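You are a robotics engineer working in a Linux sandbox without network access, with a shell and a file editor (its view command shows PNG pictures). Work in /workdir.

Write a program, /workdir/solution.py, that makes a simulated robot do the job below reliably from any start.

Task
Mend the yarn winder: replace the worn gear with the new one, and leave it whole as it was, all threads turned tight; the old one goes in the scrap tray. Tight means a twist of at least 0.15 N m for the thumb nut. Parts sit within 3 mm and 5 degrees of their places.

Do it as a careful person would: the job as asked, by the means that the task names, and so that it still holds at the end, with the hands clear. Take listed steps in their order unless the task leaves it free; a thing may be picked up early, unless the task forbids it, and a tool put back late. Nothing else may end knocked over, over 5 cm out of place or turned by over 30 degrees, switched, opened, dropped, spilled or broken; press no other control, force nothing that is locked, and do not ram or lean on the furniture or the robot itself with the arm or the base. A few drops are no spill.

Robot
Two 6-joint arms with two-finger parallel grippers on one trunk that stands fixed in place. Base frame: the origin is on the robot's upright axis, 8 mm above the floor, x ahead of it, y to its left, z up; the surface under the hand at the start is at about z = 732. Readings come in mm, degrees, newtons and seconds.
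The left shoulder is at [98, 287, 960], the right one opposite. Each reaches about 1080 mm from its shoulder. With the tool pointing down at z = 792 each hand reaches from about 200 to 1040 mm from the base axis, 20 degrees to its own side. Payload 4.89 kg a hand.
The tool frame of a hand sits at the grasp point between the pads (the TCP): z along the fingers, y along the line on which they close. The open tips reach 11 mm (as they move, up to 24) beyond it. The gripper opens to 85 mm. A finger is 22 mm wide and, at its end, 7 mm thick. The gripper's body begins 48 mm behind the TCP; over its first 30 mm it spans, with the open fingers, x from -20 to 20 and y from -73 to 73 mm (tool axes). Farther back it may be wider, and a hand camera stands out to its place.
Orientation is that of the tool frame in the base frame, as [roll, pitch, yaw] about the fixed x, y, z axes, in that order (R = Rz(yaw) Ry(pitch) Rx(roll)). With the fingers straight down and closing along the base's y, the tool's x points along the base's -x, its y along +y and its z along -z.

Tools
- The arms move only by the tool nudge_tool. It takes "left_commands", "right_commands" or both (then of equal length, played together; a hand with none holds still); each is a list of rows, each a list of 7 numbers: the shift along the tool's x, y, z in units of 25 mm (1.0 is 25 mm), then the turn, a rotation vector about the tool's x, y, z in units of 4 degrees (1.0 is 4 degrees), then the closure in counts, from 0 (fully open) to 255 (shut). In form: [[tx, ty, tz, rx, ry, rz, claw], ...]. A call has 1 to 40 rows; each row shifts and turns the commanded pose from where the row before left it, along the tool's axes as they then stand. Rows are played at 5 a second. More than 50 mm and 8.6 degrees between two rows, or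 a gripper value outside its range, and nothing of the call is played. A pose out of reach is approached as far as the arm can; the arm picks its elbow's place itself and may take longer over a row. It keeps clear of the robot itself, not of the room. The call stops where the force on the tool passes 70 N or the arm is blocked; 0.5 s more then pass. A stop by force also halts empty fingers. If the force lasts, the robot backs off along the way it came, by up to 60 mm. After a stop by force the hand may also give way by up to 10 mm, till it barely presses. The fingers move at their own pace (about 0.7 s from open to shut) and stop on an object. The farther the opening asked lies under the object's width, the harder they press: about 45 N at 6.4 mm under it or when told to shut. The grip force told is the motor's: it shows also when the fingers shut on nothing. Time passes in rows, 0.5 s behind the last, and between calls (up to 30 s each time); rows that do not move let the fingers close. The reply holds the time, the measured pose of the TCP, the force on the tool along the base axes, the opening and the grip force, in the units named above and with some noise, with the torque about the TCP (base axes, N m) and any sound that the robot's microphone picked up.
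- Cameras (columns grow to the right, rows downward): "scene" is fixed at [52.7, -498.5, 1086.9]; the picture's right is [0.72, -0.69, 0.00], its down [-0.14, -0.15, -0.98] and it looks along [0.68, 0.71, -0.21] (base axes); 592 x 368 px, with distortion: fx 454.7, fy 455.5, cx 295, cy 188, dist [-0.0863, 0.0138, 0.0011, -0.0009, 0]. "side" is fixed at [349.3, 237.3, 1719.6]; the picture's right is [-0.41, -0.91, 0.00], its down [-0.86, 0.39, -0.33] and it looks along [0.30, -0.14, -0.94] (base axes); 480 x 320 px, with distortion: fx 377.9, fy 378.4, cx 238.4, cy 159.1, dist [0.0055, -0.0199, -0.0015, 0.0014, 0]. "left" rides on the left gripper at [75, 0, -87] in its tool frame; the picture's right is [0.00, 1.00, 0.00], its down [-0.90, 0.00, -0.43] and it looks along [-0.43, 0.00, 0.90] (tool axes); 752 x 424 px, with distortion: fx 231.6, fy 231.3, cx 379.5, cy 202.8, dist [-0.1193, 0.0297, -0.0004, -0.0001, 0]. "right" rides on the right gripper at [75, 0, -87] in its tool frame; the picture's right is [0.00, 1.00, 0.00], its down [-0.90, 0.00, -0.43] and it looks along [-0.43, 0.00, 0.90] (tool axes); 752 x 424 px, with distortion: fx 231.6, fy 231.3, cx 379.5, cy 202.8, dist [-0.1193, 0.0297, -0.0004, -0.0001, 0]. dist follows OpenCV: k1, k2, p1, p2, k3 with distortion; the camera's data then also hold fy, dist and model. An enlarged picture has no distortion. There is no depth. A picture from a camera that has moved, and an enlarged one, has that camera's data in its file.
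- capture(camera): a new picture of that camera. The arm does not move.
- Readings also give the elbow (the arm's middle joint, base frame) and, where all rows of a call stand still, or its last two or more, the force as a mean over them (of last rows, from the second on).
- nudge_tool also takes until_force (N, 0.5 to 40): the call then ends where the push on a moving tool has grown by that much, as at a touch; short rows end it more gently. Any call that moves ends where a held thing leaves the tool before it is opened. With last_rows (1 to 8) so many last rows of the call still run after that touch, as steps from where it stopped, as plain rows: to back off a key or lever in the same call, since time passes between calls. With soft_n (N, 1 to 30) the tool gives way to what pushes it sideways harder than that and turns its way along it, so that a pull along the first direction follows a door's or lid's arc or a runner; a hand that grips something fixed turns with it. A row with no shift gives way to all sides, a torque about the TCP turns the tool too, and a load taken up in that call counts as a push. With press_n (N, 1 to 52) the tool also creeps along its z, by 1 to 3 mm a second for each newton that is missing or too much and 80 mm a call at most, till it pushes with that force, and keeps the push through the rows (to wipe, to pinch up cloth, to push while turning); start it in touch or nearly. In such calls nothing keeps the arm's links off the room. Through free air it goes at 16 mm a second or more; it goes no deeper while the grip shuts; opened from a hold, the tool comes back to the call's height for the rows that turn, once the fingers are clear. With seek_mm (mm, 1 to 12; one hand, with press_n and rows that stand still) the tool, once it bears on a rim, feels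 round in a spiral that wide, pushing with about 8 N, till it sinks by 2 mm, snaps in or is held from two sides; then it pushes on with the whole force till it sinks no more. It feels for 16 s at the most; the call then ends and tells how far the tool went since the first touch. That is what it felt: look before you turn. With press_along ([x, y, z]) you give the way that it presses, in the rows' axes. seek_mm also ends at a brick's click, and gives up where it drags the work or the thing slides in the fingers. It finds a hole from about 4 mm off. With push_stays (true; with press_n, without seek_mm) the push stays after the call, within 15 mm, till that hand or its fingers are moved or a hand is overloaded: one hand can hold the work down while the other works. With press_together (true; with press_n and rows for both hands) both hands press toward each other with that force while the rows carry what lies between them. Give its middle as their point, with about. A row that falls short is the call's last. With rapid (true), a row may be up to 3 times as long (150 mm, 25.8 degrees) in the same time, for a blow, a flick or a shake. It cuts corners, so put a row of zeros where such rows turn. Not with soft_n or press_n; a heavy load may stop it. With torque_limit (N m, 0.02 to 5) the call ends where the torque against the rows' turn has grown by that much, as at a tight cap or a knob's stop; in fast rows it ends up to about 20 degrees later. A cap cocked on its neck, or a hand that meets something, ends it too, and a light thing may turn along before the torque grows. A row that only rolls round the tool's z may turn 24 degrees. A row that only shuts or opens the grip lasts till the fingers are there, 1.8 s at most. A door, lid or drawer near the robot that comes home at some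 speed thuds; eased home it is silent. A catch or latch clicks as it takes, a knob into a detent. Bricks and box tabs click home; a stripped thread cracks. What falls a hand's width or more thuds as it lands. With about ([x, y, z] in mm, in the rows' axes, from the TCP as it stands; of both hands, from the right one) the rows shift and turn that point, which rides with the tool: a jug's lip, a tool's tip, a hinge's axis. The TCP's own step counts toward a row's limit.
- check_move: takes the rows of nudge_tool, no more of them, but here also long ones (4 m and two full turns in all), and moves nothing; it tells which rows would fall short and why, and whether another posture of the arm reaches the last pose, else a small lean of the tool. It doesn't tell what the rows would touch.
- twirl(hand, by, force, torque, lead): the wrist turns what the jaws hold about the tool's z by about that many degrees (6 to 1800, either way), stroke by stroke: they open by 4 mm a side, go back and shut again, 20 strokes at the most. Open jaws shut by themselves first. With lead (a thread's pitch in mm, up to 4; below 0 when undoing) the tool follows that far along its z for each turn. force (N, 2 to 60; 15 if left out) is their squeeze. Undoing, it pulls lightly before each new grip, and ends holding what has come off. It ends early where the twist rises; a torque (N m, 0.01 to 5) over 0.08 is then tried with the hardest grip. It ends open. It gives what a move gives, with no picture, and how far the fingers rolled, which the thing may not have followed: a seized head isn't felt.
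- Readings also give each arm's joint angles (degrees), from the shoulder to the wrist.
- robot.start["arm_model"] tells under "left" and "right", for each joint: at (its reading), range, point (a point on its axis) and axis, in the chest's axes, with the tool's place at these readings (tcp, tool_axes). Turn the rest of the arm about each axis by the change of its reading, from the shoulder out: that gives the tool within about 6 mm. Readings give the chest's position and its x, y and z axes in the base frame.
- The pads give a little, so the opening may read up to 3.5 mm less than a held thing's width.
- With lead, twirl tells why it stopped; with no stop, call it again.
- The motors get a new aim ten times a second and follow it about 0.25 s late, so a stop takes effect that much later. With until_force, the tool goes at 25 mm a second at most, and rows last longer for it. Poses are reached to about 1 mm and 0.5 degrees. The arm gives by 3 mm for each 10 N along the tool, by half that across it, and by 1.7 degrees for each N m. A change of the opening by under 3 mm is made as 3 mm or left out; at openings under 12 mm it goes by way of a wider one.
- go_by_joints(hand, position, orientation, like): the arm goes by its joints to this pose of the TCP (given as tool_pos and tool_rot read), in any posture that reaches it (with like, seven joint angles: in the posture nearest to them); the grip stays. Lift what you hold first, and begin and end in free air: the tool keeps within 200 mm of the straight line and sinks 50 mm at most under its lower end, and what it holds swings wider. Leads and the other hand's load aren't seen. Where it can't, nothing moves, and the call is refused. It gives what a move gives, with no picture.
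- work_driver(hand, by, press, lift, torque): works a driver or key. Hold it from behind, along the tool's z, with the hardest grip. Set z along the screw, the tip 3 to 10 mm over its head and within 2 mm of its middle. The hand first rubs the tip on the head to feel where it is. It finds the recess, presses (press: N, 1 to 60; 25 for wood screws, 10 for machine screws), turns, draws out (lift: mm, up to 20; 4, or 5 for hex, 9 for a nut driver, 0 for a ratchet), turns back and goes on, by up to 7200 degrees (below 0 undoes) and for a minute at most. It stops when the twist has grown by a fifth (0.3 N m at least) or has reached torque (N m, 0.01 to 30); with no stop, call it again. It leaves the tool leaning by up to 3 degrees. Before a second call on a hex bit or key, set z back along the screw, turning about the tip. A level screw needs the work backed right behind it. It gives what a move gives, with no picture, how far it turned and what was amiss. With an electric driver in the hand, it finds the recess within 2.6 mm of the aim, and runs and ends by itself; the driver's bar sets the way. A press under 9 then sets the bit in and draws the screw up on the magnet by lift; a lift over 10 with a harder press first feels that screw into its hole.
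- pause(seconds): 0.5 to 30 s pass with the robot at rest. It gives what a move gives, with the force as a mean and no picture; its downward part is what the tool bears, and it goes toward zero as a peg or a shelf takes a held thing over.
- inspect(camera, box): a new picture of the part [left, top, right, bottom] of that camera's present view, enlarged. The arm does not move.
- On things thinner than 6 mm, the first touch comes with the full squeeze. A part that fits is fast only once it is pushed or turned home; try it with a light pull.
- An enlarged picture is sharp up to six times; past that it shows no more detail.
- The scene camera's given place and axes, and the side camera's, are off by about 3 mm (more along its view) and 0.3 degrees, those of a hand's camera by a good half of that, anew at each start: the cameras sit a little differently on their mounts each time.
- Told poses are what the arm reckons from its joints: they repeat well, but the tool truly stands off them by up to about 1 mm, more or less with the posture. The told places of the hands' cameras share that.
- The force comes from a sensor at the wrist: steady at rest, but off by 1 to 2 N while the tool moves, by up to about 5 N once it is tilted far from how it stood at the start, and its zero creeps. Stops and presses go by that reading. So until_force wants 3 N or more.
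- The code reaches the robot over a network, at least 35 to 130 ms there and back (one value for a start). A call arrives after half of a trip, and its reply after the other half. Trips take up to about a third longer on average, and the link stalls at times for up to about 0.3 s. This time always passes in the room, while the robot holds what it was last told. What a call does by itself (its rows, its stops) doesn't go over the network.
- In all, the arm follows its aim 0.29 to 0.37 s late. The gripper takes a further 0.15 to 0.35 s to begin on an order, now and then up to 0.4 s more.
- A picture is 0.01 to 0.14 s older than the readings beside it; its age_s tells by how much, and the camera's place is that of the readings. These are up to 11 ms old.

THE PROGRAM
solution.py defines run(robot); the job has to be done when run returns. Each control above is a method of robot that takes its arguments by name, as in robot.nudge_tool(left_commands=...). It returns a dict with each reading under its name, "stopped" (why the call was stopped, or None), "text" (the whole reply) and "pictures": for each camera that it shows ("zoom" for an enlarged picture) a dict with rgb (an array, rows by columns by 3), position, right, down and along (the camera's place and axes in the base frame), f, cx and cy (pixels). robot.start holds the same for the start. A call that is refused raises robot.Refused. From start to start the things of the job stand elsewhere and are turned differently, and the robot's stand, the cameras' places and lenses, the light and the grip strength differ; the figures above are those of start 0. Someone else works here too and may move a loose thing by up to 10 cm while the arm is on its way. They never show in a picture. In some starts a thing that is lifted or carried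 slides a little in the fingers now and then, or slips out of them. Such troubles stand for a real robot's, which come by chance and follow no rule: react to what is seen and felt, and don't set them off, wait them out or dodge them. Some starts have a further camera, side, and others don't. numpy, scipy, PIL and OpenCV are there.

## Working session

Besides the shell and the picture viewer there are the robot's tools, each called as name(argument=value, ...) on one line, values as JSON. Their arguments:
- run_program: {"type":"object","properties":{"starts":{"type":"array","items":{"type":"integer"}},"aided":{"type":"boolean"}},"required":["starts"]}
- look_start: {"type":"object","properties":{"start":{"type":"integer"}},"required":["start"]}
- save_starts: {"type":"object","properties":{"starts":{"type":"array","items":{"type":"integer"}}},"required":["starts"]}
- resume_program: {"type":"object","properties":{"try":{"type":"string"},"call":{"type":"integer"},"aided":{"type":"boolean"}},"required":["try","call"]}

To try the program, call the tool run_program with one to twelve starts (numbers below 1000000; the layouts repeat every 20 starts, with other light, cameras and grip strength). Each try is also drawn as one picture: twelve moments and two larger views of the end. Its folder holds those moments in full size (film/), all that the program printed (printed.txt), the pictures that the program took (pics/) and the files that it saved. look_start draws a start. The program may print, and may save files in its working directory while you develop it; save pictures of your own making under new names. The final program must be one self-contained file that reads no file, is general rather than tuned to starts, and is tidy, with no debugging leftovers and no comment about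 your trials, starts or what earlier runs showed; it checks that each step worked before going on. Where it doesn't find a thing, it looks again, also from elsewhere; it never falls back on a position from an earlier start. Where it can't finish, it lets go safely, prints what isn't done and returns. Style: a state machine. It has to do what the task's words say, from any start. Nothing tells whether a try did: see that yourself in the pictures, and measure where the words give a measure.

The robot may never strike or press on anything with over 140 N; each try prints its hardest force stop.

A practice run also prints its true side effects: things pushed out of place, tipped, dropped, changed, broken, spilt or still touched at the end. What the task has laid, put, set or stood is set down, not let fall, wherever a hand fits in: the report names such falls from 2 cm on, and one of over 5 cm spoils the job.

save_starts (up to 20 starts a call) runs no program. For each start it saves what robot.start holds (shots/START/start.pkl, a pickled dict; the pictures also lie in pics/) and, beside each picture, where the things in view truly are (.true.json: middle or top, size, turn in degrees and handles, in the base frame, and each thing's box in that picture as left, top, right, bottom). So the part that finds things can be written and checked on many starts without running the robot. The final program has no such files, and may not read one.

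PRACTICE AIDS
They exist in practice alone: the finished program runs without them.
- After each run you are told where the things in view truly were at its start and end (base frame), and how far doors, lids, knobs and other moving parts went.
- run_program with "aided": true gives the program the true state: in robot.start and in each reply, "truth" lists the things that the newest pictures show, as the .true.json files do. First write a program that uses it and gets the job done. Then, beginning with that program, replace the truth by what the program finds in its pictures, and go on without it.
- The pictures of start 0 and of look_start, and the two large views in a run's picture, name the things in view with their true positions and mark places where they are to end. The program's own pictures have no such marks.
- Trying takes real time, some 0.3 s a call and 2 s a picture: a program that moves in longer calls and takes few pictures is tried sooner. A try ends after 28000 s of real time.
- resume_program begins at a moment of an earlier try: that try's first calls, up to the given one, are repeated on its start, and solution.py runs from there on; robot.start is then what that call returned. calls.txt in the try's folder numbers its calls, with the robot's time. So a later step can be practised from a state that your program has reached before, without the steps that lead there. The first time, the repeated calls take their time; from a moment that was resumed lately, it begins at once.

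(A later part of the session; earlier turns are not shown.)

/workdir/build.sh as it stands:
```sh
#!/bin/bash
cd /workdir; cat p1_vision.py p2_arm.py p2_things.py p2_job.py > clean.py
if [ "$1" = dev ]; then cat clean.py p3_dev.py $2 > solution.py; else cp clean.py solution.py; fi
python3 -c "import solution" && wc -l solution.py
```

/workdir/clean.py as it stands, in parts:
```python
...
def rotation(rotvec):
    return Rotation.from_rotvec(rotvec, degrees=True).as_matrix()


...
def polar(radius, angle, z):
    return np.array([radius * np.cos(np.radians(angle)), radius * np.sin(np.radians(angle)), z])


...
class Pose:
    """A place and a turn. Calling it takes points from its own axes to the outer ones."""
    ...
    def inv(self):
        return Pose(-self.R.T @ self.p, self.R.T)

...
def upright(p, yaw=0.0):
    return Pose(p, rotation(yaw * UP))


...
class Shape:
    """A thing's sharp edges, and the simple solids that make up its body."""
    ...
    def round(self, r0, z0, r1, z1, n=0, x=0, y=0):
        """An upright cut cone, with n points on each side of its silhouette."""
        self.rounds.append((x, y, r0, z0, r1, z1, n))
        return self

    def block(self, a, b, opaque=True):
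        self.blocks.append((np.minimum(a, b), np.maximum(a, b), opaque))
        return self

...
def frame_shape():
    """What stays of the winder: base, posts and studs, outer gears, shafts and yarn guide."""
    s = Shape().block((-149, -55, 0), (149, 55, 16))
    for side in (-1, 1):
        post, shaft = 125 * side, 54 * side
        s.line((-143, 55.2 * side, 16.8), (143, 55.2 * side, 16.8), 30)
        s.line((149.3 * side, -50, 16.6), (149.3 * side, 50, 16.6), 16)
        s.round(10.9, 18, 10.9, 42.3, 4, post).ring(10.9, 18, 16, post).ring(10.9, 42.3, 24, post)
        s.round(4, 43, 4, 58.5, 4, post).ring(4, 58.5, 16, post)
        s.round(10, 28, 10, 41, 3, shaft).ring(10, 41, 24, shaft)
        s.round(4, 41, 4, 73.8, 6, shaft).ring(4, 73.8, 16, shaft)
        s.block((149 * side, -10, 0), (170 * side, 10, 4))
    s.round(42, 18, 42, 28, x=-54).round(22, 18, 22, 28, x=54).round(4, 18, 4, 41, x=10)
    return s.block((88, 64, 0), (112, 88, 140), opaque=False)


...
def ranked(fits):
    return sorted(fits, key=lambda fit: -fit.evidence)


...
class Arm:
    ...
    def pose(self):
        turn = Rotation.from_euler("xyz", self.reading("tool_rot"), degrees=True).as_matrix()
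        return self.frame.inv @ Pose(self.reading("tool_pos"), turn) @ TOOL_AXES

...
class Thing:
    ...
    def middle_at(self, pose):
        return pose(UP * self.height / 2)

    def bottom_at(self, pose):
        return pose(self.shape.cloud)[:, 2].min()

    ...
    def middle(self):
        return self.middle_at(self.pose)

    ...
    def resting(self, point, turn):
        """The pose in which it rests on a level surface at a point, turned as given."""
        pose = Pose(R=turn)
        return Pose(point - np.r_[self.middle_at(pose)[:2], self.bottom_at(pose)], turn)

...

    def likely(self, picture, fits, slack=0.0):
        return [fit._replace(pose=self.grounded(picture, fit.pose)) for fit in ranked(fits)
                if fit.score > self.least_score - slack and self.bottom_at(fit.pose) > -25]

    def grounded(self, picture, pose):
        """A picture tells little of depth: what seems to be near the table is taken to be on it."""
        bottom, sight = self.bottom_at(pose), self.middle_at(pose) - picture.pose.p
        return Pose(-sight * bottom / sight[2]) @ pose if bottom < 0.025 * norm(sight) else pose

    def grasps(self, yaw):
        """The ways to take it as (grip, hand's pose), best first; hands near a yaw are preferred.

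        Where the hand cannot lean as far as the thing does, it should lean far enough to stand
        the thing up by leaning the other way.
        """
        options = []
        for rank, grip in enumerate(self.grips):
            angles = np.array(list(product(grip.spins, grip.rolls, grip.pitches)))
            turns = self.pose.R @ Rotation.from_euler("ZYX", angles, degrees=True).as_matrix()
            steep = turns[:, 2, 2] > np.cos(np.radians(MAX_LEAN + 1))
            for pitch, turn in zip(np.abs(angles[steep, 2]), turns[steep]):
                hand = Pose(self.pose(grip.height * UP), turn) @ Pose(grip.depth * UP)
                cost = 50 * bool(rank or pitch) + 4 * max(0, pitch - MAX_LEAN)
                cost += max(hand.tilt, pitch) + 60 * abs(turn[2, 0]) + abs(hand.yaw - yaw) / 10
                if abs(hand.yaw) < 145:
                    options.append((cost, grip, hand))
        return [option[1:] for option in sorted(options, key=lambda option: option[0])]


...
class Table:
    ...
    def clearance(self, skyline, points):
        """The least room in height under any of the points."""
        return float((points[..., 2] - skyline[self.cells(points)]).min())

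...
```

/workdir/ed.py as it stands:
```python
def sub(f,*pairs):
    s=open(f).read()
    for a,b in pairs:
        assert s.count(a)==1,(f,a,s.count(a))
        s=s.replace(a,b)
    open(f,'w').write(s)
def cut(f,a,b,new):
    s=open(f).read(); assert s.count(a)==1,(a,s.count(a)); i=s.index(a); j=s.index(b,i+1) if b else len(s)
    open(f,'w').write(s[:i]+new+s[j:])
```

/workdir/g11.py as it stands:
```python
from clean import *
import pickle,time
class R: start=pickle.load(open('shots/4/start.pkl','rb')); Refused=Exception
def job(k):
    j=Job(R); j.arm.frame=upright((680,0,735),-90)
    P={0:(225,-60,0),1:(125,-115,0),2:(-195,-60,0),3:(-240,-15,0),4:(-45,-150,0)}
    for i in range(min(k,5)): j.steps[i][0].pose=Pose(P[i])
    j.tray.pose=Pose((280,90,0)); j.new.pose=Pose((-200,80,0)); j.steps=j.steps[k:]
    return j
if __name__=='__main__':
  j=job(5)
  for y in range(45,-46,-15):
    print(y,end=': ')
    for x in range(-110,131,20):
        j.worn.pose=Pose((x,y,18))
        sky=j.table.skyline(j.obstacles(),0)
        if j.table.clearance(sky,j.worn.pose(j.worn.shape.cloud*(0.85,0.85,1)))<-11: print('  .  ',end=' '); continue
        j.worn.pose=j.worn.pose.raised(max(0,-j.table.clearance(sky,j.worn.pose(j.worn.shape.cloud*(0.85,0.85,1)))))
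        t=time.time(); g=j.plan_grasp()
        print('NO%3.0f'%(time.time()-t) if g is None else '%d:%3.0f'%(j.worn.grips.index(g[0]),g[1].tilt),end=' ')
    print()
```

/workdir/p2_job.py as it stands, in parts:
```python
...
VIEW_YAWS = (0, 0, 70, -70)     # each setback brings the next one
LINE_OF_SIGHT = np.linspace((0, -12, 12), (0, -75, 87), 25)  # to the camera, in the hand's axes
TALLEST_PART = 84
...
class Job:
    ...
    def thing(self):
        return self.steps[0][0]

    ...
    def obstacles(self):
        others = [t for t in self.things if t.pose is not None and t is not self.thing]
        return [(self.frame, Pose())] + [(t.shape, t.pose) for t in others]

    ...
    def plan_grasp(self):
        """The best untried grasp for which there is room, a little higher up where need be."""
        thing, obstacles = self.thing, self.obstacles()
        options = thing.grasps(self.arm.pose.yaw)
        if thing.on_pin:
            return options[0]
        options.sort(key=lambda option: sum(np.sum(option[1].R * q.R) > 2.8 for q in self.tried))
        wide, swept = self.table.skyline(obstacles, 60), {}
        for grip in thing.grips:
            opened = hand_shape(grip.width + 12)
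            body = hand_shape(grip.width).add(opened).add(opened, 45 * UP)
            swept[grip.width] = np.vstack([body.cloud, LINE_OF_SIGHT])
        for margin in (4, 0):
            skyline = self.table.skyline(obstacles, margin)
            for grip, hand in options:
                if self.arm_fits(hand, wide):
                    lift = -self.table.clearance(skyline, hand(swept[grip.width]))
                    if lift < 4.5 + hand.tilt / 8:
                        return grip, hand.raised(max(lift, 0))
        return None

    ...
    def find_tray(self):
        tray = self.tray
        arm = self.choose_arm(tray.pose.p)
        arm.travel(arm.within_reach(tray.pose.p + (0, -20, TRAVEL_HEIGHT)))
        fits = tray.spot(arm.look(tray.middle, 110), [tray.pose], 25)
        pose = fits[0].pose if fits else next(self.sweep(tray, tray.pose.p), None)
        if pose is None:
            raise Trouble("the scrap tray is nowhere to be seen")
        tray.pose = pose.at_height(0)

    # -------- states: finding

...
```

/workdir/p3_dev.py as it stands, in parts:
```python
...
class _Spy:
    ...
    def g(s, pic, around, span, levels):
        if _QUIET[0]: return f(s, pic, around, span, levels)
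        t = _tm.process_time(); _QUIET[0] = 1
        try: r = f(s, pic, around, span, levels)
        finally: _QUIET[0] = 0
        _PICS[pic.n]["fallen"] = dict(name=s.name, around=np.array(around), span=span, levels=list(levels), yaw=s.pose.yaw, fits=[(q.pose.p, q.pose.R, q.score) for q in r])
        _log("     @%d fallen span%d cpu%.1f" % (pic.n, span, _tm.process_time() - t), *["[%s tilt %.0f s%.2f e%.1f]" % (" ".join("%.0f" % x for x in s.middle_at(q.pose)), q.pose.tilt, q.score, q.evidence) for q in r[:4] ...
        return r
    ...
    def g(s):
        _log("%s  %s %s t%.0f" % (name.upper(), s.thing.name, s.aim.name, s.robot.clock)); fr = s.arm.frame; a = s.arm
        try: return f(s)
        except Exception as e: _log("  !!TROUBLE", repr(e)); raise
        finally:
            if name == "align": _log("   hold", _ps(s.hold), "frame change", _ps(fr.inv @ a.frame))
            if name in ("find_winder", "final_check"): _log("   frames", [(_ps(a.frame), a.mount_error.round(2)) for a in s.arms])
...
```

run_program(starts=[100,107,110,111,112,113,114,115,116,117], aided=true)

```text
start 100: the program ran to its end; ended at 1249 s after 454 calls; force stops 0; side effects: none; picture: runs/020_start100/film.png
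truly, at the start (base frame, mm): large gear middle [641.0, 163.0, 775.0], turned -89.0 degrees; small gear middle [643.0, 55.0, 775.0], turned -89.0 degrees; new gear middle [679.0, 336.0, 757.0], turned 23.0 degrees; gear cover middle [642.0, 109.0, 802.0], turned -89.0 degrees; thumb nut middle [639.0, 234.0, 802.0], turned -89.0 degrees; thumb nut middle [645.0, -16.0, 802.0], turned -89.0 degrees; hand wheel middle [641.0, 163.0, 813.0], turned -89.0 degrees; winding cone middle [643.0, 55.0, 836.0], turned -89.0 degrees; worn gear middle [642.0, 99.0, 775.0], turned -89.0 degrees; scrap tray top [739.0, -169.0, 749.0], turned -89.0 degrees; scrap tray middle [739.0, -169.0, 756.0], turned -89.0 degrees
truly, at the end (base frame, mm): large gear middle [640.0, 164.0, 775.0], turned -89.0 degrees; small gear middle [643.0, 56.0, 775.0], turned -89.0 degrees; new gear middle [642.0, 99.0, 775.0], turned -152.0 degrees; gear cover middle [641.0, 109.0, 802.0], turned -89.0 degrees; thumb nut middle [639.0, 234.0, 802.0], turned 21.0 degrees; thumb nut middle [645.0, -16.0, 802.0], turned -152.0 degrees; hand wheel middle [641.0, 163.0, 813.0], turned -89.0 degrees; winding cone middle [643.0, 55.0, 836.0], turned -162.0 degrees; worn gear middle [737.0, -169.0, 761.0], turned -15.0 degrees; scrap tray top [739.0, -169.0, 749.0], turned -89.0 degrees
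right thumb nut, carry: drop
worn gear, carry: drop
new gear, carry: drop
gear cover, carry: drop
hand wheel, carry: drop
winding cone, carry: drop
The winder is mended, and the worn gear is in the scrap tray.
t 1248.7 calls 447

start 107: the program ran to its end; ended at 1022 s after 392 calls; force stops 0; side effects: none; picture: runs/020_start107/film.png
truly, at the start (base frame, mm): large gear middle [750.0, 113.0, 775.0], turned -77.0 degrees; small gear middle [774.0, 8.0, 775.0], turned -77.0 degrees; new gear middle [655.0, 255.0, 757.0], turned -6.0 degrees; gear cover middle [762.0, 60.0, 802.0], turned -77.0 degrees; thumb nut middle [734.0, 182.0, 802.0], turned -77.0 degrees; thumb nut middle [790.0, -62.0, 802.0], turned -77.0 degrees; hand wheel middle [750.0, 113.0, 813.0], turned -77.0 degrees; winding cone middle [774.0, 8.0, 837.0], turned -77.0 degrees; worn gear middle [764.0, 51.0, 775.0], turned -77.0 degrees; scrap tray top [913.0, -193.0, 749.0], turned -77.0 degrees
truly, at the end (base frame, mm): large gear middle [750.0, 113.0, 775.0], turned -77.0 degrees; small gear middle [774.0, 8.0, 775.0], turned -77.0 degrees; new gear middle [765.0, 51.0, 775.0], turned -2.0 degrees; gear cover middle [762.0, 60.0, 802.0], turned -77.0 degrees; thumb nut middle [734.0, 182.0, 802.0], turned 159.0 degrees; thumb nut middle [790.0, -62.0, 802.0], turned 37.0 degrees; hand wheel middle [750.0, 113.0, 813.0], turned -77.0 degrees; winding cone middle [774.0, 8.0, 837.0], turned -77.0 degrees; worn gear middle [913.0, -193.0, 761.0], turned -98.0 degrees; scrap tray top [913.0, -193.0, 749.0], turned -77.0 degrees
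right thumb nut, carry: drop
hand wheel, carry: drop
worn gear, carry: drop
The winder is mended, and the worn gear is in the scrap tray.
t 1021.6 calls 389

start 110: the program ran to its end; ended at 610 s after 119 calls; force stops 0; side effects: none; picture: runs/020_start110/film.png
truly, at the start (base frame, mm): large gear middle [735.0, -90.0, 761.0], turned -95.0 degrees; small gear middle [726.0, -197.0, 761.0], turned -95.0 degrees; new gear middle [850.0, 57.0, 743.0], turned 60.0 degrees; gear cover middle [730.0, -144.0, 788.0], turned -95.0 degrees; thumb nut middle [741.0, -19.0, 788.0], turned -95.0 degrees; thumb nut middle [720.0, -268.0, 788.0], turned -95.0 degrees; hand wheel middle [735.0, -90.0, 799.0], turned -95.0 degrees; winding cone middle [726.0, -197.0, 822.0], turned -95.0 degrees; worn gear middle [730.0, -154.0, 761.0], turned -95.0 degrees; scrap tray top [796.0, -430.0, 735.0], turned -95.0 degrees
truly, at the end (base frame, mm): large gear middle [735.0, -90.0, 761.0], turned -95.0 degrees; small gear middle [726.0, -197.0, 761.0], turned -95.0 degrees; new gear middle [850.0, 57.0, 743.0], turned 60.0 degrees; gear cover middle [730.0, -144.0, 788.0], turned -95.0 degrees; thumb nut middle [741.0, -19.0, 788.0], turned -95.0 degrees; thumb nut middle [726.0, -459.0, 743.0], turned -78.0 degrees; hand wheel middle [735.0, -90.0, 799.0], turned -95.0 degrees; winding cone middle [649.0, -363.0, 772.0], turned -95.0 degrees; worn gear middle [730.0, -154.0, 761.0], turned -95.0 degrees; scrap tray top [796.0, -430.0, 735.0], turned -95.0 degrees; scrap tray middle [796.0, -430.0, 742.0], turned -95.0 degrees
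right thumb nut, carry: drop
right thumb nut, make_room: there is no room for the hand
right thumb nut, make_room: there is no room for the hand
right thumb nut, make_room: there is no room for the hand
right thumb nut, grasp: it is no longer between the fingers
right thumb nut, make_room: there is no room for the hand
in run
    state = getattr(self, state.name.lower())()
  File "solution.py", line 1639, in _search2
    try: return _search(s)
                ~~~~~~~^^^
  File "solution.py", line 1582, in g
    try: return f(s)
                ~^^^
  File "solution.py", line 1251, in search
    pose = next(leads, None)
  File "solution.py", line 1142, in sweep
    picture = arm.look(middle + UP * thing.height / 2, 90 + thing.span).only(thing.tint)
              ~~~~~~~~^^^^^^^^^^^^^^^^^^^^^^^^^^^^^^^^^^^^^^^^^^^^^^^^^
  File "solution.py", line 1663, in _look2
    raise SystemError("quit")
SystemError: quit

t 610.4 calls 117

start 111: the program ran to its end; ended at 1599 s after 555 calls; force stops 0; side effects: none; picture: runs/020_start111/film.png
truly, at the start (base frame, mm): large gear middle [696.0, 154.0, 772.0], turned -83.0 degrees; small gear middle [708.0, 46.0, 772.0], turned -83.0 degrees; new gear middle [621.0, 452.0, 754.0], turned 64.0 degrees; gear cover middle [702.0, 100.0, 798.0], turned -83.0 degrees; thumb nut middle [687.0, 224.0, 798.0], turned -83.0 degrees; thumb nut middle [717.0, -24.0, 798.0], turned -83.0 degrees; hand wheel middle [696.0, 154.0, 809.0], turned -83.0 degrees; winding cone middle [708.0, 46.0, 833.0], turned -83.0 degrees; worn gear middle [703.0, 90.0, 772.0], turned -83.0 degrees; scrap tray top [824.0, -167.0, 745.0], turned -83.0 degrees; scrap tray middle [824.0, -167.0, 752.0], turned -83.0 degrees
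truly, at the end (base frame, mm): large gear middle [696.0, 154.0, 772.0], turned -83.0 degrees; small gear middle [708.0, 46.0, 772.0], turned -83.0 degrees; new gear middle [703.0, 90.0, 772.0], turned -83.0 degrees; gear cover middle [701.0, 100.0, 798.0], turned -83.0 degrees; thumb nut middle [687.0, 224.0, 798.0], turned -48.0 degrees; thumb nut middle [717.0, -24.0, 798.0], turned 19.0 degrees; hand wheel middle [696.0, 154.0, 809.0], turned -84.0 degrees; winding cone middle [708.0, 46.0, 833.0], turned -83.0 degrees; worn gear middle [823.0, -168.0, 758.0], turned -84.0 degrees; scrap tray top [824.0, -167.0, 745.0], turned -83.0 degrees
hand wheel, carry: drop
left thumb nut, carry: drop
left thumb nut, grasp: it is no longer between the fingers
gear cover, carry: drop
new gear, carry: drop
new gear, grasp: it is no longer between the fingers
gear cover, carry: drop
left thumb nut, carry: drop
hand wheel, carry: drop
The winder is mended, and the worn gear is in the scrap tray.
t 1598.5 calls 548

start 112: the program ran to its end; ended at 1605 s after 504 calls; force stops 0; side effects: none; picture: runs/020_start112/film.png
truly, at the start (base frame, mm): large gear middle [634.0, 166.0, 766.0], turned -88.0 degrees; small gear middle [638.0, 59.0, 766.0], turned -88.0 degrees; new gear middle [772.0, 140.0, 748.0], turned 20.0 degrees; gear cover middle [636.0, 113.0, 792.0], turned -88.0 degrees; thumb nut middle [631.0, 237.0, 792.0], turned -88.0 degrees; thumb nut middle [640.0, -12.0, 792.0], turned -88.0 degrees; hand wheel middle [634.0, 166.0, 803.0], turned -88.0 degrees; winding cone middle [638.0, 59.0, 827.0], turned -88.0 degrees; worn gear middle [636.0, 103.0, 766.0], turned -88.0 degrees; scrap tray top [736.0, -164.0, 739.0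], turned -88.0 degrees; scrap tray middle [736.0, -164.0, 746.0], turned -88.0 degrees
truly, at the end (base frame, mm): large gear middle [634.0, 166.0, 766.0], turned -88.0 degrees; small gear middle [638.0, 59.0, 766.0], turned -88.0 degrees; new gear middle [637.0, 102.0, 766.0], turned 164.0 degrees; gear cover middle [636.0, 112.0, 792.0], turned -88.0 degrees; thumb nut middle [631.0, 237.0, 792.0], turned 22.0 degrees; thumb nut middle [640.0, -12.0, 792.0], turned 73.0 degrees; hand wheel middle [634.0, 166.0, 803.0], turned -87.0 degrees; winding cone middle [638.0, 59.0, 827.0], turned -179.0 degrees; worn gear middle [734.0, -163.0, 752.0], turned -79.0 degrees; scrap tray top [736.0, -164.0, 739.0], turned -88.0 degrees
winding cone, carry: drop
hand wheel, carry: drop
gear cover, carry: stopped in row 15 (left hand): the held thing left the tool; the commanded pose is now the measured one
gear cover, recover: stopped in row 2 (left hand): the held thing left the tool; the commanded pose is now the measured one
worn gear, carry: drop
new gear, carry: drop
gear cover, carry: drop
hand wheel, carry: stopped in row 5 (left hand): the held thing left the tool; the commanded pose is now the measured one
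right thumb nut, carry: drop
The winder is mended, and the worn gear is in the scrap tray.
t 1605.0 calls 495

start 113: the program ran to its end; ended at 1568 s after 512 calls; force stops 0; side effects: none; picture: runs/020_start113/film.png
truly, at the start (base frame, mm): large gear middle [717.0, -117.0, 776.0], turned -99.0 degrees; small gear middle [699.0, -223.0, 776.0], turned -99.0 degrees; new gear middle [779.0, 55.0, 758.0], turned 75.0 degrees; gear cover middle [708.0, -170.0, 803.0], turned -99.0 degrees; thumb nut middle [728.0, -47.0, 803.0], turned -99.0 degrees; thumb nut middle [688.0, -293.0, 803.0], turned -99.0 degrees; hand wheel middle [717.0, -117.0, 814.0], turned -99.0 degrees; winding cone middle [699.0, -223.0, 838.0], turned -99.0 degrees; worn gear middle [706.0, -180.0, 776.0], turned -99.0 degrees; scrap tray top [752.0, -461.0, 750.0], turned -99.0 degrees; scrap tray middle [752.0, -461.0, 757.0], turned -99.0 degrees
truly, at the end (base frame, mm): large gear middle [717.0, -117.0, 776.0], turned -99.0 degrees; small gear middle [700.0, -223.0, 776.0], turned -96.0 degrees; new gear middle [706.0, -180.0, 776.0], turned 6.0 degrees; gear cover middle [708.0, -170.0, 803.0], turned -100.0 degrees; thumb nut middle [728.0, -47.0, 803.0], turned 137.0 degrees; thumb nut middle [688.0, -293.0, 803.0], turned 125.0 degrees; hand wheel middle [717.0, -117.0, 814.0], turned -99.0 degrees; winding cone middle [699.0, -223.0, 838.0], turned -92.0 degrees; worn gear middle [755.0, -461.0, 762.0], turned 179.0 degrees; scrap tray top [752.0, -461.0, 750.0], turned -99.0 degrees; scrap tray middle [752.0, -461.0, 757.0], turned -99.0 degrees
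hand wheel, carry: drop
gear cover, carry: drop
worn gear, carry: drop
worn gear, grasp: the fingers shut to 0 mm
new gear, carry: drop
gear cover, carry: drop
The winder is mended, and the worn gear is in the scrap tray.
t 1568.3 calls 507

start 114: the program ran to its end; ended at 2379 s after 654 calls; force stops 0; side effects: none; picture: runs/020_start114/film.png
truly, at the start (base frame, mm): large gear middle [672.0, 120.0, 769.0], turned -87.0 degrees; small gear middle [678.0, 12.0, 769.0], turned -87.0 degrees; new gear middle [661.0, 353.0, 751.0], turned -162.0 degrees; gear cover middle [675.0, 66.0, 796.0], turned -87.0 degrees; thumb nut middle [669.0, 190.0, 796.0], turned -87.0 degrees; thumb nut middle [681.0, -59.0, 796.0], turned -87.0 degrees; hand wheel middle [672.0, 120.0, 807.0], turned -87.0 degrees; winding cone middle [678.0, 12.0, 831.0], turned -87.0 degrees; worn gear middle [675.0, 56.0, 769.0], turned -87.0 degrees; scrap tray top [779.0, -210.0, 743.0], turned -87.0 degrees
truly, at the end (base frame, mm): large gear middle [672.0, 120.0, 769.0], turned -87.0 degrees; small gear middle [677.0, 12.0, 769.0], turned -90.0 degrees; new gear middle [676.0, 56.0, 769.0], turned 77.0 degrees; gear cover middle [675.0, 66.0, 796.0], turned -87.0 degrees; thumb nut middle [669.0, 190.0, 796.0], turned -79.0 degrees; thumb nut middle [681.0, -59.0, 796.0], turned 43.0 degrees; hand wheel middle [672.0, 120.0, 807.0], turned -87.0 degrees; winding cone middle [678.0, 12.0, 831.0], turned -72.0 degrees; worn gear middle [778.0, -210.0, 755.0], turned -93.0 degrees; scrap tray top [779.0, -210.0, 743.0], turned -87.0 degrees
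right thumb nut, carry: drop
hand wheel, carry: drop
hand wheel, grasp: it is no longer between the fingers
hand wheel, grasp: it is no longer between the fingers
hand wheel, grasp: it is no longer between the fingers
hand wheel, grasp: it is no longer between the fingers
hand wheel, grasp: it is no longer between the fingers
left thumb nut, carry: drop
worn gear, carry: drop
new gear, carry: drop
new gear, carry: stopped in row 9 (left hand): the held thing left the tool; the commanded pose is now the measured one
hand wheel, carry: drop
right thumb nut, carry: drop
The winder is mended, and the worn gear is in the scrap tray.
t 2378.9 calls 645

start 115: the program ran to its end; ended at 1448 s after 499 calls; force stops 0; side effects: none; picture: runs/020_start115/film.png
truly, at the start (base frame, mm): large gear middle [674.0, 93.0, 778.0], turned -95.0 degrees; small gear middle [664.0, -15.0, 778.0], turned -95.0 degrees; new gear middle [779.0, 275.0, 760.0], turned 44.0 degrees; gear cover middle [669.0, 39.0, 805.0], turned -95.0 degrees; thumb nut middle [680.0, 163.0, 805.0], turned -95.0 degrees; thumb nut middle [658.0, -86.0, 805.0], turned -95.0 degrees; hand wheel middle [674.0, 93.0, 816.0], turned -95.0 degrees; winding cone middle [664.0, -15.0, 840.0], turned -95.0 degrees; worn gear middle [668.0, 29.0, 778.0], turned -95.0 degrees; scrap tray top [734.0, -248.0, 752.0], turned -95.0 degrees; scrap tray middle [734.0, -248.0, 759.0], turned -95.0 degrees
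truly, at the end (base frame, mm): large gear middle [673.0, 93.0, 778.0], turned -95.0 degrees; small gear middle [664.0, -15.0, 778.0], turned -95.0 degrees; new gear middle [668.0, 29.0, 778.0], turned 40.0 degrees; gear cover middle [669.0, 39.0, 805.0], turned -95.0 degrees; thumb nut middle [680.0, 163.0, 805.0], turned 15.0 degrees; thumb nut middle [658.0, -86.0, 805.0], turned -19.0 degrees; hand wheel middle [674.0, 93.0, 816.0], turned -95.0 degrees; winding cone middle [664.0, -15.0, 840.0], turned 11.0 degrees; worn gear middle [732.0, -248.0, 764.0], turned -162.0 degrees; scrap tray top [734.0, -248.0, 752.0], turned -95.0 degrees
winding cone, carry: drop
right thumb nut, carry: drop
hand wheel, carry: drop
worn gear, carry: drop
new gear, carry: drop
gear cover, carry: drop
left thumb nut, carry: drop
winding cone, carry: drop
The winder is mended, and the worn gear is in the scrap tray.
t 1448.2 calls 491

start 116: the program ran to its end; ended at 1074 s after 420 calls; force stops 0; side effects: none; picture: runs/020_start116/film.png
truly, at the start (base frame, mm): large gear middle [634.0, -56.0, 764.0], turned -99.0 degrees; small gear middle [618.0, -163.0, 764.0], turned -99.0 degrees; new gear middle [610.0, 194.0, 746.0], turned 128.0 degrees; gear cover middle [626.0, -110.0, 791.0], turned -99.0 degrees; thumb nut middle [644.0, 14.0, 791.0], turned -99.0 degrees; thumb nut middle [607.0, -233.0, 791.0], turned -99.0 degrees; hand wheel middle [634.0, -56.0, 802.0], turned -99.0 degrees; winding cone middle [618.0, -163.0, 826.0], turned -99.0 degrees; worn gear middle [624.0, -120.0, 764.0], turned -99.0 degrees; scrap tray top [673.0, -400.0, 738.0], turned -99.0 degrees; scrap tray middle [673.0, -400.0, 745.0], turned -99.0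 degrees
truly, at the end (base frame, mm): large gear middle [634.0, -56.0, 764.0], turned -99.0 degrees; small gear middle [618.0, -163.0, 764.0], turned -100.0 degrees; new gear middle [624.0, -120.0, 764.0], turned 127.0 degrees; gear cover middle [625.0, -110.0, 791.0], turned -98.0 degrees; thumb nut middle [644.0, 14.0, 791.0], turned 130.0 degrees; thumb nut middle [607.0, -233.0, 791.0], turned 114.0 degrees; hand wheel middle [634.0, -56.0, 802.0], turned -99.0 degrees; winding cone middle [618.0, -163.0, 826.0], turned -97.0 degrees; worn gear middle [671.0, -400.0, 750.0], turned -70.0 degrees; scrap tray top [673.0, -400.0, 738.0], turned -99.0 degrees; scrap tray middle [673.0, -400.0, 745.0], turned -99.0 degrees
worn gear, carry: drop
gear cover, carry: drop
left thumb nut, carry: drop
winding cone, carry: drop
The winder is mended, and the worn gear is in the scrap tray.
t 1073.7 calls 416

start 117: the program ran to its end; ended at 1548 s after 506 calls; force stops 0; side effects: none; picture: runs/020_start117/film.png
truly, at the start (base frame, mm): large gear middle [695.0, -100.0, 778.0], turned -103.0 degrees; small gear middle [671.0, -206.0, 778.0], turned -103.0 degrees; new gear middle [542.0, -240.0, 760.0], turned -101.0 degrees; gear cover middle [683.0, -153.0, 805.0], turned -103.0 degrees; thumb nut middle [711.0, -31.0, 805.0], turned -103.0 degrees; thumb nut middle [655.0, -275.0, 805.0], turned -103.0 degrees; hand wheel middle [695.0, -100.0, 816.0], turned -103.0 degrees; winding cone middle [671.0, -206.0, 840.0], turned -103.0 degrees; worn gear middle [681.0, -163.0, 778.0], turned -103.0 degrees; scrap tray top [707.0, -446.0, 752.0], turned -103.0 degrees; scrap tray middle [707.0, -446.0, 759.0], turned -103.0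 degrees
truly, at the end (base frame, mm): large gear middle [695.0, -100.0, 778.0], turned -103.0 degrees; small gear middle [671.0, -206.0, 778.0], turned -103.0 degrees; new gear middle [680.0, -163.0, 778.0], turned 32.0 degrees; gear cover middle [682.0, -153.0, 805.0], turned -103.0 degrees; thumb nut middle [711.0, -31.0, 805.0], turned 67.0 degrees; thumb nut middle [655.0, -275.0, 805.0], turned 24.0 degrees; hand wheel middle [695.0, -100.0, 816.0], turned -103.0 degrees; winding cone middle [671.0, -206.0, 840.0], turned -103.0 degrees; worn gear middle [706.0, -445.0, 764.0], turned 172.0 degrees; scrap tray top [707.0, -446.0, 752.0], turned -103.0 degrees; scrap tray middle [707.0, -446.0, 759.0], turned -103.0 degrees
right thumb nut, carry: drop
worn gear, carry: drop
new gear, carry: drop
new gear, grasp: it is no longer between the fingers
left thumb nut, carry: drop
left thumb nut, carry: stopped in row 1 (right hand): the held thing left the tool; the commanded pose is now the measured one
right thumb nut, carry: drop
The winder is mended, and the worn gear is in the scrap tray.
t 1547.7 calls 499
```

```bash
cd /workdir && mkdir -p v4 && cp p1_vision.py p2_arm.py p2_things.py p2_job.py v4/; ./lg.sh 020_start110 1 48 | grep -v "find pts.*span115" | cut -c1-150; echo; ./lg.sh 020_start114 2 44 | grep -v "find pts.*span115"| cut -c1-150
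```

```text
  DROP at row 6 lean False
  !!TROUBLE Trouble('drop')
RECOVER  right thumb nut ASIDE t143
  TRUTH thumb nut [314.5  22.6  12.9] tilt 90 | believed [153.5 -45.  135.2] tilt 0
SEARCH  right thumb nut ASIDE t145
     @58 fallen span115 cpu34.9 [142 -45 13 tilt 91 s0.30 e2.6] [141 -53 45 tilt 90 s0.26 e2.2]
LOOK  right thumb nut ASIDE t148
     @60 fallen span20 cpu7.6
  TRUTH thumb nut [314.5  22.6  12.9] tilt 90 | believed [141.7 -45.3  12.8] tilt 91
SEARCH  right thumb nut ASIDE t183
     @62 fallen span115 cpu25.9 [-74 -17 39 tilt 156 s0.44 e5.2] [-77 -15 33 tilt 167 s0.40 e4.7] [-75 -13 39 tilt 48 s0.33 e3.4] [-76 -13 36 tilt 30 
LOOK  right thumb nut ASIDE t193
     @64 fallen span20 cpu7.8
  TRUTH thumb nut [314.5  22.6  12.9] tilt 90 | believed [-73.8 -16.7  38.7] tilt 156
SEARCH  right thumb nut ASIDE t224
     @66 fallen span115 cpu9.2 [137 -40 66 tilt 168 s0.28 e3.6] [137 -44 81 tilt 11 s0.27 e2.9] [141 -55 70 tilt 90 s0.32 e2.8] [137 -37 51 tilt 10 s0
LOOK  right thumb nut ASIDE t235
     @68 fallen span20 cpu7.1
  TRUTH thumb nut [314.5  22.6  12.9] tilt 90 | believed [136.7 -39.7  66.2] tilt 168
SEARCH  right thumb nut ASIDE t248
LOOK  right thumb nut ASIDE t248
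     @70 fallen span20 cpu8.2
  TRUTH thumb nut [314.5  22.6  12.9] tilt 90 | believed [141.4 -55.1  70.2] tilt 90
SEARCH  right thumb nut ASIDE t260
     @72 fallen span115 cpu37.8 [-72 -15 38 tilt 157 s0.31 e3.6] [-76 -16 33 tilt 167 s0.30 e3.5] [-1 9 9 tilt 8 s0.35 e3.5] [22 -7 63 tilt 156 s0.29 
LOOK  right thumb nut ASIDE t270
     @74 fallen span20 cpu9.2
  TRUTH thumb nut [314.5  22.6  12.9] tilt 90 | believed [-72.4 -15.2  37.8] tilt 157
SEARCH  right thumb nut ASIDE t304
LOOK  right thumb nut ASIDE t304
     @76 fallen span20 cpu9.5
  TRUTH thumb nut [314.5  22.6  12.9] tilt 90 | believed [-1.4  9.4  9. ] tilt 8
SEARCH  right thumb nut ASIDE t318
LOOK  right thumb nut ASIDE t318
     @78 fallen span20 cpu9.3
  TRUTH thumb nut [314.5  22.6  12.9] tilt 90 | believed [22.2 -6.5 63.4] tilt 156
SEARCH  right thumb nut ASIDE t334
     @80 fallen span115 cpu32.2 [306 16 31 tilt 71 s0.48 e5.2] [304 14 37 tilt 69 s0.46 e5.0] [306 18 26 tilt 128 s0.41 e4.8] [319 26 9 tilt 172 s0.39
LOOK  right thumb nut ASIDE t347
     @82 fallen span20 cpu9.3 [315 22 13 tilt 94 s0.46 e5.4] [315 22 13 tilt 95 s0.43 e5.0] [313 25 10 tilt 16 s0.36 e3.8] [312 25 11 tilt 51 s0.36 e3
  TRUTH thumb nut [314.5  22.6  12.9] tilt 90 | believed [314.7  22.2  13.3] tilt 94
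LOOK  right thumb nut ASIDE t380
     @84 fallen span20 cpu9.0 [315 22 13 tilt 94 s0.42 e5.0] [315 22 13 tilt 94 s0.42 e4.9] [315 26 11 tilt 53 s0.39 e4.0] [313 25 11 tilt 33 s0.34 e3

  DROP at row 6 lean False
  !!TROUBLE Trouble('drop')
RECOVER  hand wheel ASIDE t391
  TRUTH hand wheel [-216.9  -80.3   18.2] tilt 180 | believed [-194.5  -74.3  143.8] tilt 0
SEARCH  hand wheel ASIDE t394
     @133 fallen span115 cpu23.1 [-214 -79 20 tilt 172 s0.92 e8.8] [-214 -79 20 tilt 172 s0.92 e8.8] [-219 -74 22 tilt 151 s0.83 e8.2] [-226 -75 22 ti
LOOK  hand wheel ASIDE t395
     @135 fallen span20 cpu9.4 [-217 -80 18 tilt 180 s0.83 e8.1] [-217 -80 18 tilt 180 s0.83 e8.1] [-217 -73 23 tilt 123 s0.48 e4.7] [-217 -73 21 tilt
  TRUTH hand wheel [-216.9  -80.3   18.2] tilt 180 | believed [-216.8  -80.5   18. ] tilt 180
GRASP  hand wheel ASIDE t427
     @138 find pts224 g30 span3 cpu0.2 (-217.2 -79.1 36.1|-179.8 -0.0 -51.5) score 0.52 other 0.00
DRAW_OFF  hand wheel ASIDE t448
CARRY  hand wheel ASIDE t449
ALIGN  hand wheel ASIDE t455
     @144 find pts224 g45 span8 cpu0.4 (-267.4 -93.5 64.3|84.8 -39.2 44.2) score 0.67 other 0.00
     @144 find pts224 g30 span2 cpu0.2 (-267.5 -93.4 64.7|-77.8 -60.3 -129.0) score 0.65 other 0.00
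   hold (0.1 3.3 -8.6|-160.2 -4.5 -101.6) frame change (0.0 0.0 0.0|0.0 0.0 -0.0)
SET_DOWN  hand wheel ASIDE t459
LET_GO  hand wheel ASIDE t462
LOOK  hand wheel ASIDE t464
     @151 fallen span20 cpu10.1 [-236 -109 27 tilt 127 s0.62 e5.9] [-236 -110 29 tilt 127 s0.61 e5.8]
  TRUTH hand wheel [-235.3 -107.4   22.2] tilt 126 | believed [-235.9 -109.2   26.6] tilt 127
LOOK  hand wheel ASIDE t469
     @153 fallen span20 cpu10.5 [-235 -109 26 tilt 127 s0.56 e5.3]
  TRUTH hand wheel [-235.3 -107.4   22.2] tilt 126 | believed [-235.4 -109.3   26.5] tilt 127
GRASP  hand wheel ASIDE t482
     @156 find pts224 g30 span3 cpu0.3 (-238.3 -99.1 35.6|-134.5 17.2 153.9) score 0.23 other 0.00
  !!TROUBLE Trouble('it is no longer between the fingers')
RECOVER  hand wheel ASIDE t499
LET_GO  hand wheel ASIDE t501
LOOK  hand wheel ASIDE t503
     @160 fallen span20 cpu11.0 [-233 -109 29 tilt 126 s0.72 e7.2] [-236 -108 21 tilt 126 s0.72 e7.2]
  TRUTH hand wheel [-235.3 -107.4   22.2] tilt 126 | believed [-232.7 -108.9   29.2] tilt 126
GRASP  hand wheel ASIDE t508
     @163 find pts224 g30 span3 cpu0.3 (-231.9 -98.2 38.7|-131.6 -16.6 -134.0) score 0.07 other 0.00
  !!TROUBLE Trouble('it is no longer between the fingers')
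RECOVER  hand wheel ASIDE t527
LET_GO  hand wheel ASIDE t528
LOOK  hand wheel ASIDE t530
     @167 fallen span20 cpu10.4 [-236 -108 26 tilt 126 s0.74 e7.7]
  TRUTH hand wheel [-235.3 -107.4   22.2] tilt 126 | believed [-236.1 -108.1   26.1] tilt 126
GRASP  hand wheel ASIDE t537
     @170 find pts224 g30 span3 cpu0.3 (-240.5 -90.4 36.8|-127.4 -11.7 -148.6) score 0.25 other 0.00
```

```bash
cd /workdir && for s in 111 113 117; do echo "== $s"; grep -v "^     #" runs/020_start$s/log.txt | grep -B5 -E "TROUBLE.*(no longer|shut to)" | cut -c1-150; done; echo; grep -B3 -A22 -m1 "TROUBLE.*held thing" runs/020_start112/log.txt | cut -c1-170
```

```text
== 111
LOOK  left thumb nut ASIDE t417
     @135 fallen span20 cpu8.4 [-196 -152 13 tilt 95 s0.43 e4.9] [-196 -152 13 tilt 95 s0.43 e4.9]
  TRUTH thumb nut [-196.5 -151.8   13.5] tilt 90 | believed [-195.7 -151.5   13.3] tilt 95
GRASP  left thumb nut ASIDE t423
     @138 find pts219 g1 span3 cpu0.0 (-190.2 -157.5 13.9|-94.4 10.1 42.7) score 0.21 other 0.00
  !!TROUBLE Trouble('it is no longer between the fingers')
--
LOOK  new gear MOUNT t733
     @246 fallen span20 cpu17.9 [17 -271 26 tilt 90 s0.62 e9.0] [17 -271 26 tilt 90 s0.62 e9.0] [17 -271 26 tilt 90 s0.62 e9.0]
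  TRUTH new gear [  16.9 -270.    22.5] tilt 90 | believed [  16.8 -271.4   25.6] tilt 90
GRASP  new gear MOUNT t737
     @249 find pts408 g4 span3 cpu0.2 (16.9 -263.6 23.7|89.9 6.8 1.3) score 0.22 other 0.11
  !!TROUBLE Trouble('it is no longer between the fingers')
== 113
     @179 find pts80 g18 span25 cpu0.2 (280.1 90.4 0.2|0.0 0.0 -1.2) score 0.98 other 0.00
     @181 fallen span20 cpu20.8 [90 -13 34 tilt 131 s0.58 e7.8] [90 -13 34 tilt 131 s0.58 e7.8] [90 -13 34 tilt 131 s0.58 e7.8] [90 -13 34 tilt 131 s0
  TRUTH worn gear [ 90.3 -13.2  33.4] tilt 131 | believed [ 90.1 -13.2  33.9] tilt 131
GRASP  worn gear SCRAP t505
     @184 find pts408 g4 span3 cpu0.2 (85.7 -22.0 41.2|-134.3 -13.1 0.1) score 0.45 other 0.00
  !!TROUBLE Trouble('the fingers shut to 0 mm')
== 117
LOOK  new gear MOUNT t645
     @224 fallen span20 cpu18.6 [152 -148 17 tilt 133 s0.48 e6.8] [152 -148 17 tilt 133 s0.48 e6.7]
  TRUTH new gear [ 151.7 -146.5   13.6] tilt 133 | believed [ 151.7 -147.9   17.4] tilt 133
GRASP  new gear MOUNT t679
     @227 find pts408 g4 span3 cpu0.2 (154.8 -144.3 24.6|136.7 12.2 -22.1) score 0.14 other 0.03
  !!TROUBLE Trouble('it is no longer between the fingers')

     #145 l t412 n10 (0.7 0.0 115.7|-0.1 0.1 0.2) w12.1 F [0.7, 0.3, -2.8] T -0.02 {'until_force': 20} 
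CARRY  gear cover ASIDE t412
     #146 l t416 n15 (0.2 -149.8 52.2|0.1 0.1 -0.3) w0.0 F [0.0, 0.1, 1.3] T -0.01  stopped in row 15 (left hand): the held thing left the tool
  !!TROUBLE Trouble('stopped in row 15 (left hand): the held thing left the tool; the commanded pose is now the measured one')
RECOVER  gear cover ASIDE t416
     #147 l t416 n3 (0.2 -149.8 52.3|0.1 0.1 -0.3) w0.0 F [0.2, 0.2, 0.5] T -0.01  stopped in row 2 (left hand): the held thing left the tool
  !!TROUBLE Trouble('stopped in row 2 (left hand): the held thing left the tool; the commanded pose is now the measured one')
RECOVER  gear cover ASIDE t416
     #148 l t418 n3 (0.2 -149.8 52.3|0.0 0.1 -0.3) w0.0 F [0.1, 0.0, 0.4] T -0.02  
     #149 l t419 n3 (0.2 -149.9 175.0|0.1 0.1 -0.2) w0.0 F [0.3, -0.1, -0.1] T -0.03  
  TRUTH gear cover [  -1.1 -151.3   13.6] tilt 0 | believed [ 1.000e-01 -1.495e+02  3.360e+01] tilt 0
SEARCH  gear cover ASIDE t419
     #150 l t420 n4 (0.0 -149.8 300.3|0.0 0.1 -0.3) w85.0 F [0.4, 0.3, 0.0] T -0.02  
     @151 find pts248 g72 span115 cpu11.3 (0.4 -150.2 0.4|-0.0 0.0 -0.5) score 0.56 other 0.06
     @151 fallen span115 cpu21.8 [0 -150 15 tilt 1 s0.56 e6.0] [0 -150 15 tilt 1 s0.56 e6.0] [0 -150 15 tilt 1 s0.56 e6.0] [0 -150 15 tilt 1 s0.56 e6.0]
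LOOK  gear cover ASIDE t420
     #152 l t455 n21 (1.2 -150.1 70.3|-0.1 -0.0 70.4) w85.0 F [0.0, -0.4, -0.1] T 0.01  
     @153 find pts248 g72 span20 cpu1.3 (-0.4 -150.5 0.2|1.0 -0.0 -0.5) score 0.54 other 0.00
     @153 fallen span20 cpu7.0 [-0 -151 15 tilt 1 s0.55 e5.4] [-0 -151 15 tilt 1 s0.55 e5.4] [13 -156 42 tilt 12 s0.29 e2.7] [9 -150 30 tilt 5 s0.26 e2.7]
  TRUTH gear cover [  -1.1 -151.3   13.6] tilt 0 | believed [  -0.4 -150.5   14.2] tilt 0
GRASP  gear cover ASIDE t455
     #154 l t470 n25 (-0.0 -151.0 54.8|-0.2 -0.1 -0.5) w23.8 F [-0.2, -0.8, 0.3] T 0.0  
     #155 l t471 n5 (-0.3 -149.9 33.3|0.3 0.2 -0.5) w23.8 F [0.1, 0.2, 0.3] T 0.01 {'until_force': 5} 
     @156 find pts248 g72 span3 cpu0.4 (-0.1 -150.1 0.1|0.0 -0.0 -0.5) score 0.55 other 0.00
     #157 l t473 n1 (-0.3 -150.0 33.4|0.3 0.2 -0.5) w12.1 F [-0.6, 0.4, 1.8] T 0.1  
DRAW_OFF  gear cover ASIDE t473
```

```bash
cd /workdir && python3 - <<'E'
from ed import *
sub('p2_things.py',
("        return pose(self.shape.cloud)[:, 2].min()","        return pose((self.toothless or self.shape).cloud)[:, 2].min()"))
cut('p2_things.py',"    def likely","    def grasps",'''    def likely(self, picture, fits, slack=0.0):
        return [fit._replace(pose=self.grounded(picture, fit.pose, self.bottom_at(fit.pose), 0.025))
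                for fit in ranked(fits)
                if fit.score > self.least_score - slack and self.bottom_at(fit.pose) > -25]

    def grounded(self, picture, pose, gap, doubt):
        """A picture leaves a share of the depth in doubt: close a gap under it that is smaller."""
        sight = self.middle_at(pose) - picture.pose.p
        return Pose(-sight * gap / sight[2]) @ pose if gap < doubt * norm(sight) else pose

''')
sub('p1_vision.py',("    s = Shape().block((-149, -55, 0), (149, 55, 16))\n","    s = Shape().block((-149, -55, 0), (149, 55, 16))\n    s.block((-147, -53, 16), (147, 53, 18), opaque=False)\n"))
sub('p2_job.py',
('''        pose = fits[0].pose
        return upright(pose.p, pose.yaw) if pose.tilt < 3 else pose
''','''        pose = fits[0].pose
        if pose.tilt < 3:
            return upright(pose.p, pose.yaw)
        gap = self.table.clearance(self.table.skyline(self.obstacles(), 0), pose(thing.shape.cloud))
        return thing.grounded(picture, pose, max(gap, 0), 0.05)
'''),
('''        for margin in (4, 0):
            skyline = self.table.skyline(obstacles, margin)
            for grip, hand in options:
''','''        for margin, offset in ((4, 0), (0, 0), (0, 5), (0, -5)):
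            skyline = self.table.skyline(obstacles, margin)
            for grip, hand in options:
                hand = hand @ Pose((0, offset, 0))
'''),
('"""The best untried grasp for which there is room, a little higher up where need be."""','"""The best untried grasp for which there is room, if need be a little off its middle."""'))
E
./build.sh dev; awk 'length>100{print FILENAME": "FNR": "length}' clean.py; python3 - <<'E'
from g11 import *
j=job(1); n=j.thing
for name,p in (('tray',(314.7,22.2,0)),('base',(60,-68.5,0)),('base behind',(20,68.5,0)),('cone',(225,-99.5,0))):
  print(name,end=': ')
  for tilt,h in ((90,90),(90,60),(90,30),(90,0),(90,180),(180,0),(0,0)):
    n.pose=n.resting(np.array(p,float),rotation(polar(tilt,h,0)))
    t=time.time(); g=j.plan_grasp()
    print('NO' if g is None else '%d:%3.0f %s'%(n.grips.index(g[0]),g[1].tilt,g[1].inv(n.middle).round()),'%.0fs'%(time.time()-t),end=' | ')
  print()
E
```

```text
1601 solution.py
tray: 1: 35 [  0.  -5. -24.] 1s | NO 1s | 0: 46 [ -2.  -5. -26.] 0s | 0: 45 [  1.  -4. -26.] 0s | 0: 45 [  0. -14. -21.] 1s | 0: 10 [  0.   5. -19.] 3s | 0: 40 [  0.  -8. -26.] 1s | 
base: 1: 25 [ -0.  -3. -24.] 0s | NO 2s | 0: 20 [ -2.   8. -23.] 1s | 0: 45 [  0.  -0. -21.] 0s | 0: 25 [  0.  -6. -22.] 0s | 0: 10 [  0.   5. -19.] 3s | 0: 40 [  0.  -8. -26.] 1s | 
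base behind: NO 1s | NO 1s | NO 1s | 0: 10 [  0.  -2. -17.] 0s | 0: 10 [  0.  -3. -17.] 0s | NO 2s | NO 2s | 
cone: 1:  5 [  0.   0. -20.] 0s | 1: 15 [  0.  -2. -23.] 1s | 0: 46 [ -1.  -1. -23.] 0s | 0: 45 [  0.   1. -20.] 0s | 0:  0 [  0.  -3. -17.] 0s | 0: 45 [  0.  -4. -21.] 0s | 0:  0 [  0.   0. -20.] 0s | 
```

```bash
cd /workdir && python3 - <<'E'
from ed import *
sub('p2_job.py',
('''        for margin, offset in ((4, 0), (0, 0), (0, 5), (0, -5)):
            skyline = self.table.skyline(obstacles, margin)
            for grip, hand in options:
''','''        for margin in (4, 0):
            skyline = self.table.skyline(obstacles, margin)
            for (grip, hand), offset in product(options, (0, 5, -5)):
'''),("np.linspace((0, -12, 12), (0, -75, 87), 25)","np.linspace((0, -30, 30), (0, -75, 87), 15)"))
E
./build.sh dev; cat > g15.py <<'E'
from g11 import *
j=job(1); n=j.thing
for name,p in (('tray',(314.7,22.2,0)),('base',(60,-68.5,0)),('base behind',(20,68.5,0)),('cone',(225,-99.5,0)),('in tray',(244,54,4)),('on cover',(95,-10,49)),('free',(125,-130,0))):
  print(name,end=': ')
  for tilt,h in ((90,90),(90,60),(90,30),(90,0),(90,180),(180,0),(0,0)):
    n.pose=n.resting(np.array(p,float),rotation(polar(tilt,h,0)))
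    t=time.time(); g=j.plan_grasp()
    print('NO' if g is None else '%d:%3.0f %s'%(n.grips.index(g[0]),g[1].tilt,g[1].inv(n.middle).round()),'%.0fs'%(time.time()-t),end=' | ')
  print()
E
python3 g15.py
```

```text
1601 solution.py
tray: 1:  0 [  0.   5. -17.] 1s | NO 2s | 0: 46 [ -2.  -5. -26.] 1s | 0: 45 [  1.  -4. -26.] 0s | 0: 10 [  0.   2. -19.] 1s | 0:  0 [  0.   5. -17.] 2s | 0:  0 [  0.   5. -20.] 0s | 
base: 1: 25 [ -0.  -3. -24.] 1s | NO 3s | 0: 20 [ -2.   8. -23.] 1s | 0: 45 [  0.  -0. -21.] 0s | 0: 35 [  0.  -2. -22.] 1s | 0: 10 [  0.   5. -19.] 4s | 0: 35 [  0.  -1. -26.] 2s | 
base behind: NO 2s | NO 2s | NO 1s | 0: 10 [  0.  -2. -17.] 1s | 0: 15 [ -0.  -8. -19.] 0s | NO 4s | NO 4s | 
cone: 1: 10 [  0.   6. -22.] 1s | 1:  5 [  0.   5. -17.] 1s | 0: 45 [ -0.   4. -23.] 0s | 0: 45 [  0.   1. -20.] 0s | 0:  5 [  0.   2. -19.] 0s | 0: 45 [  0.  -4. -21.] 0s | 0:  0 [  0.   0. -20.] 0s | 
in tray: NO 2s | NO 2s | NO 1s | 0: 25 [  3.  -2. -24.] 1s | 0: 25 [  3.  -8. -24.] 0s | NO 4s | NO 4s | 
on cover: 0: 45 [  0.  -4. -23.] 0s | 0: 45 [  0.   0. -21.] 0s | 0: 45 [  0.  -5. -26.] 0s | 0: 45 [  0.   4. -23.] 0s | 1: 45 [ -0.   1. -18.] 1s | 0: 45 [  0.  -8. -20.] 0s | 0:  0 [  0.   0. -20.] 0s | 
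free: 0: 45 [  0.  -7. -24.] 0s | 0: 45 [  0.   1. -20.] 0s | 0: 45 [  0.   1. -20.] 0s | 0: 45 [  0.   1. -20.] 0s | 0: 40 [  0.   1. -23.] 0s | 0: 45 [  0.  -4. -21.] 0s | 0:  0 [  0.   0. -20.] 0s | 
```

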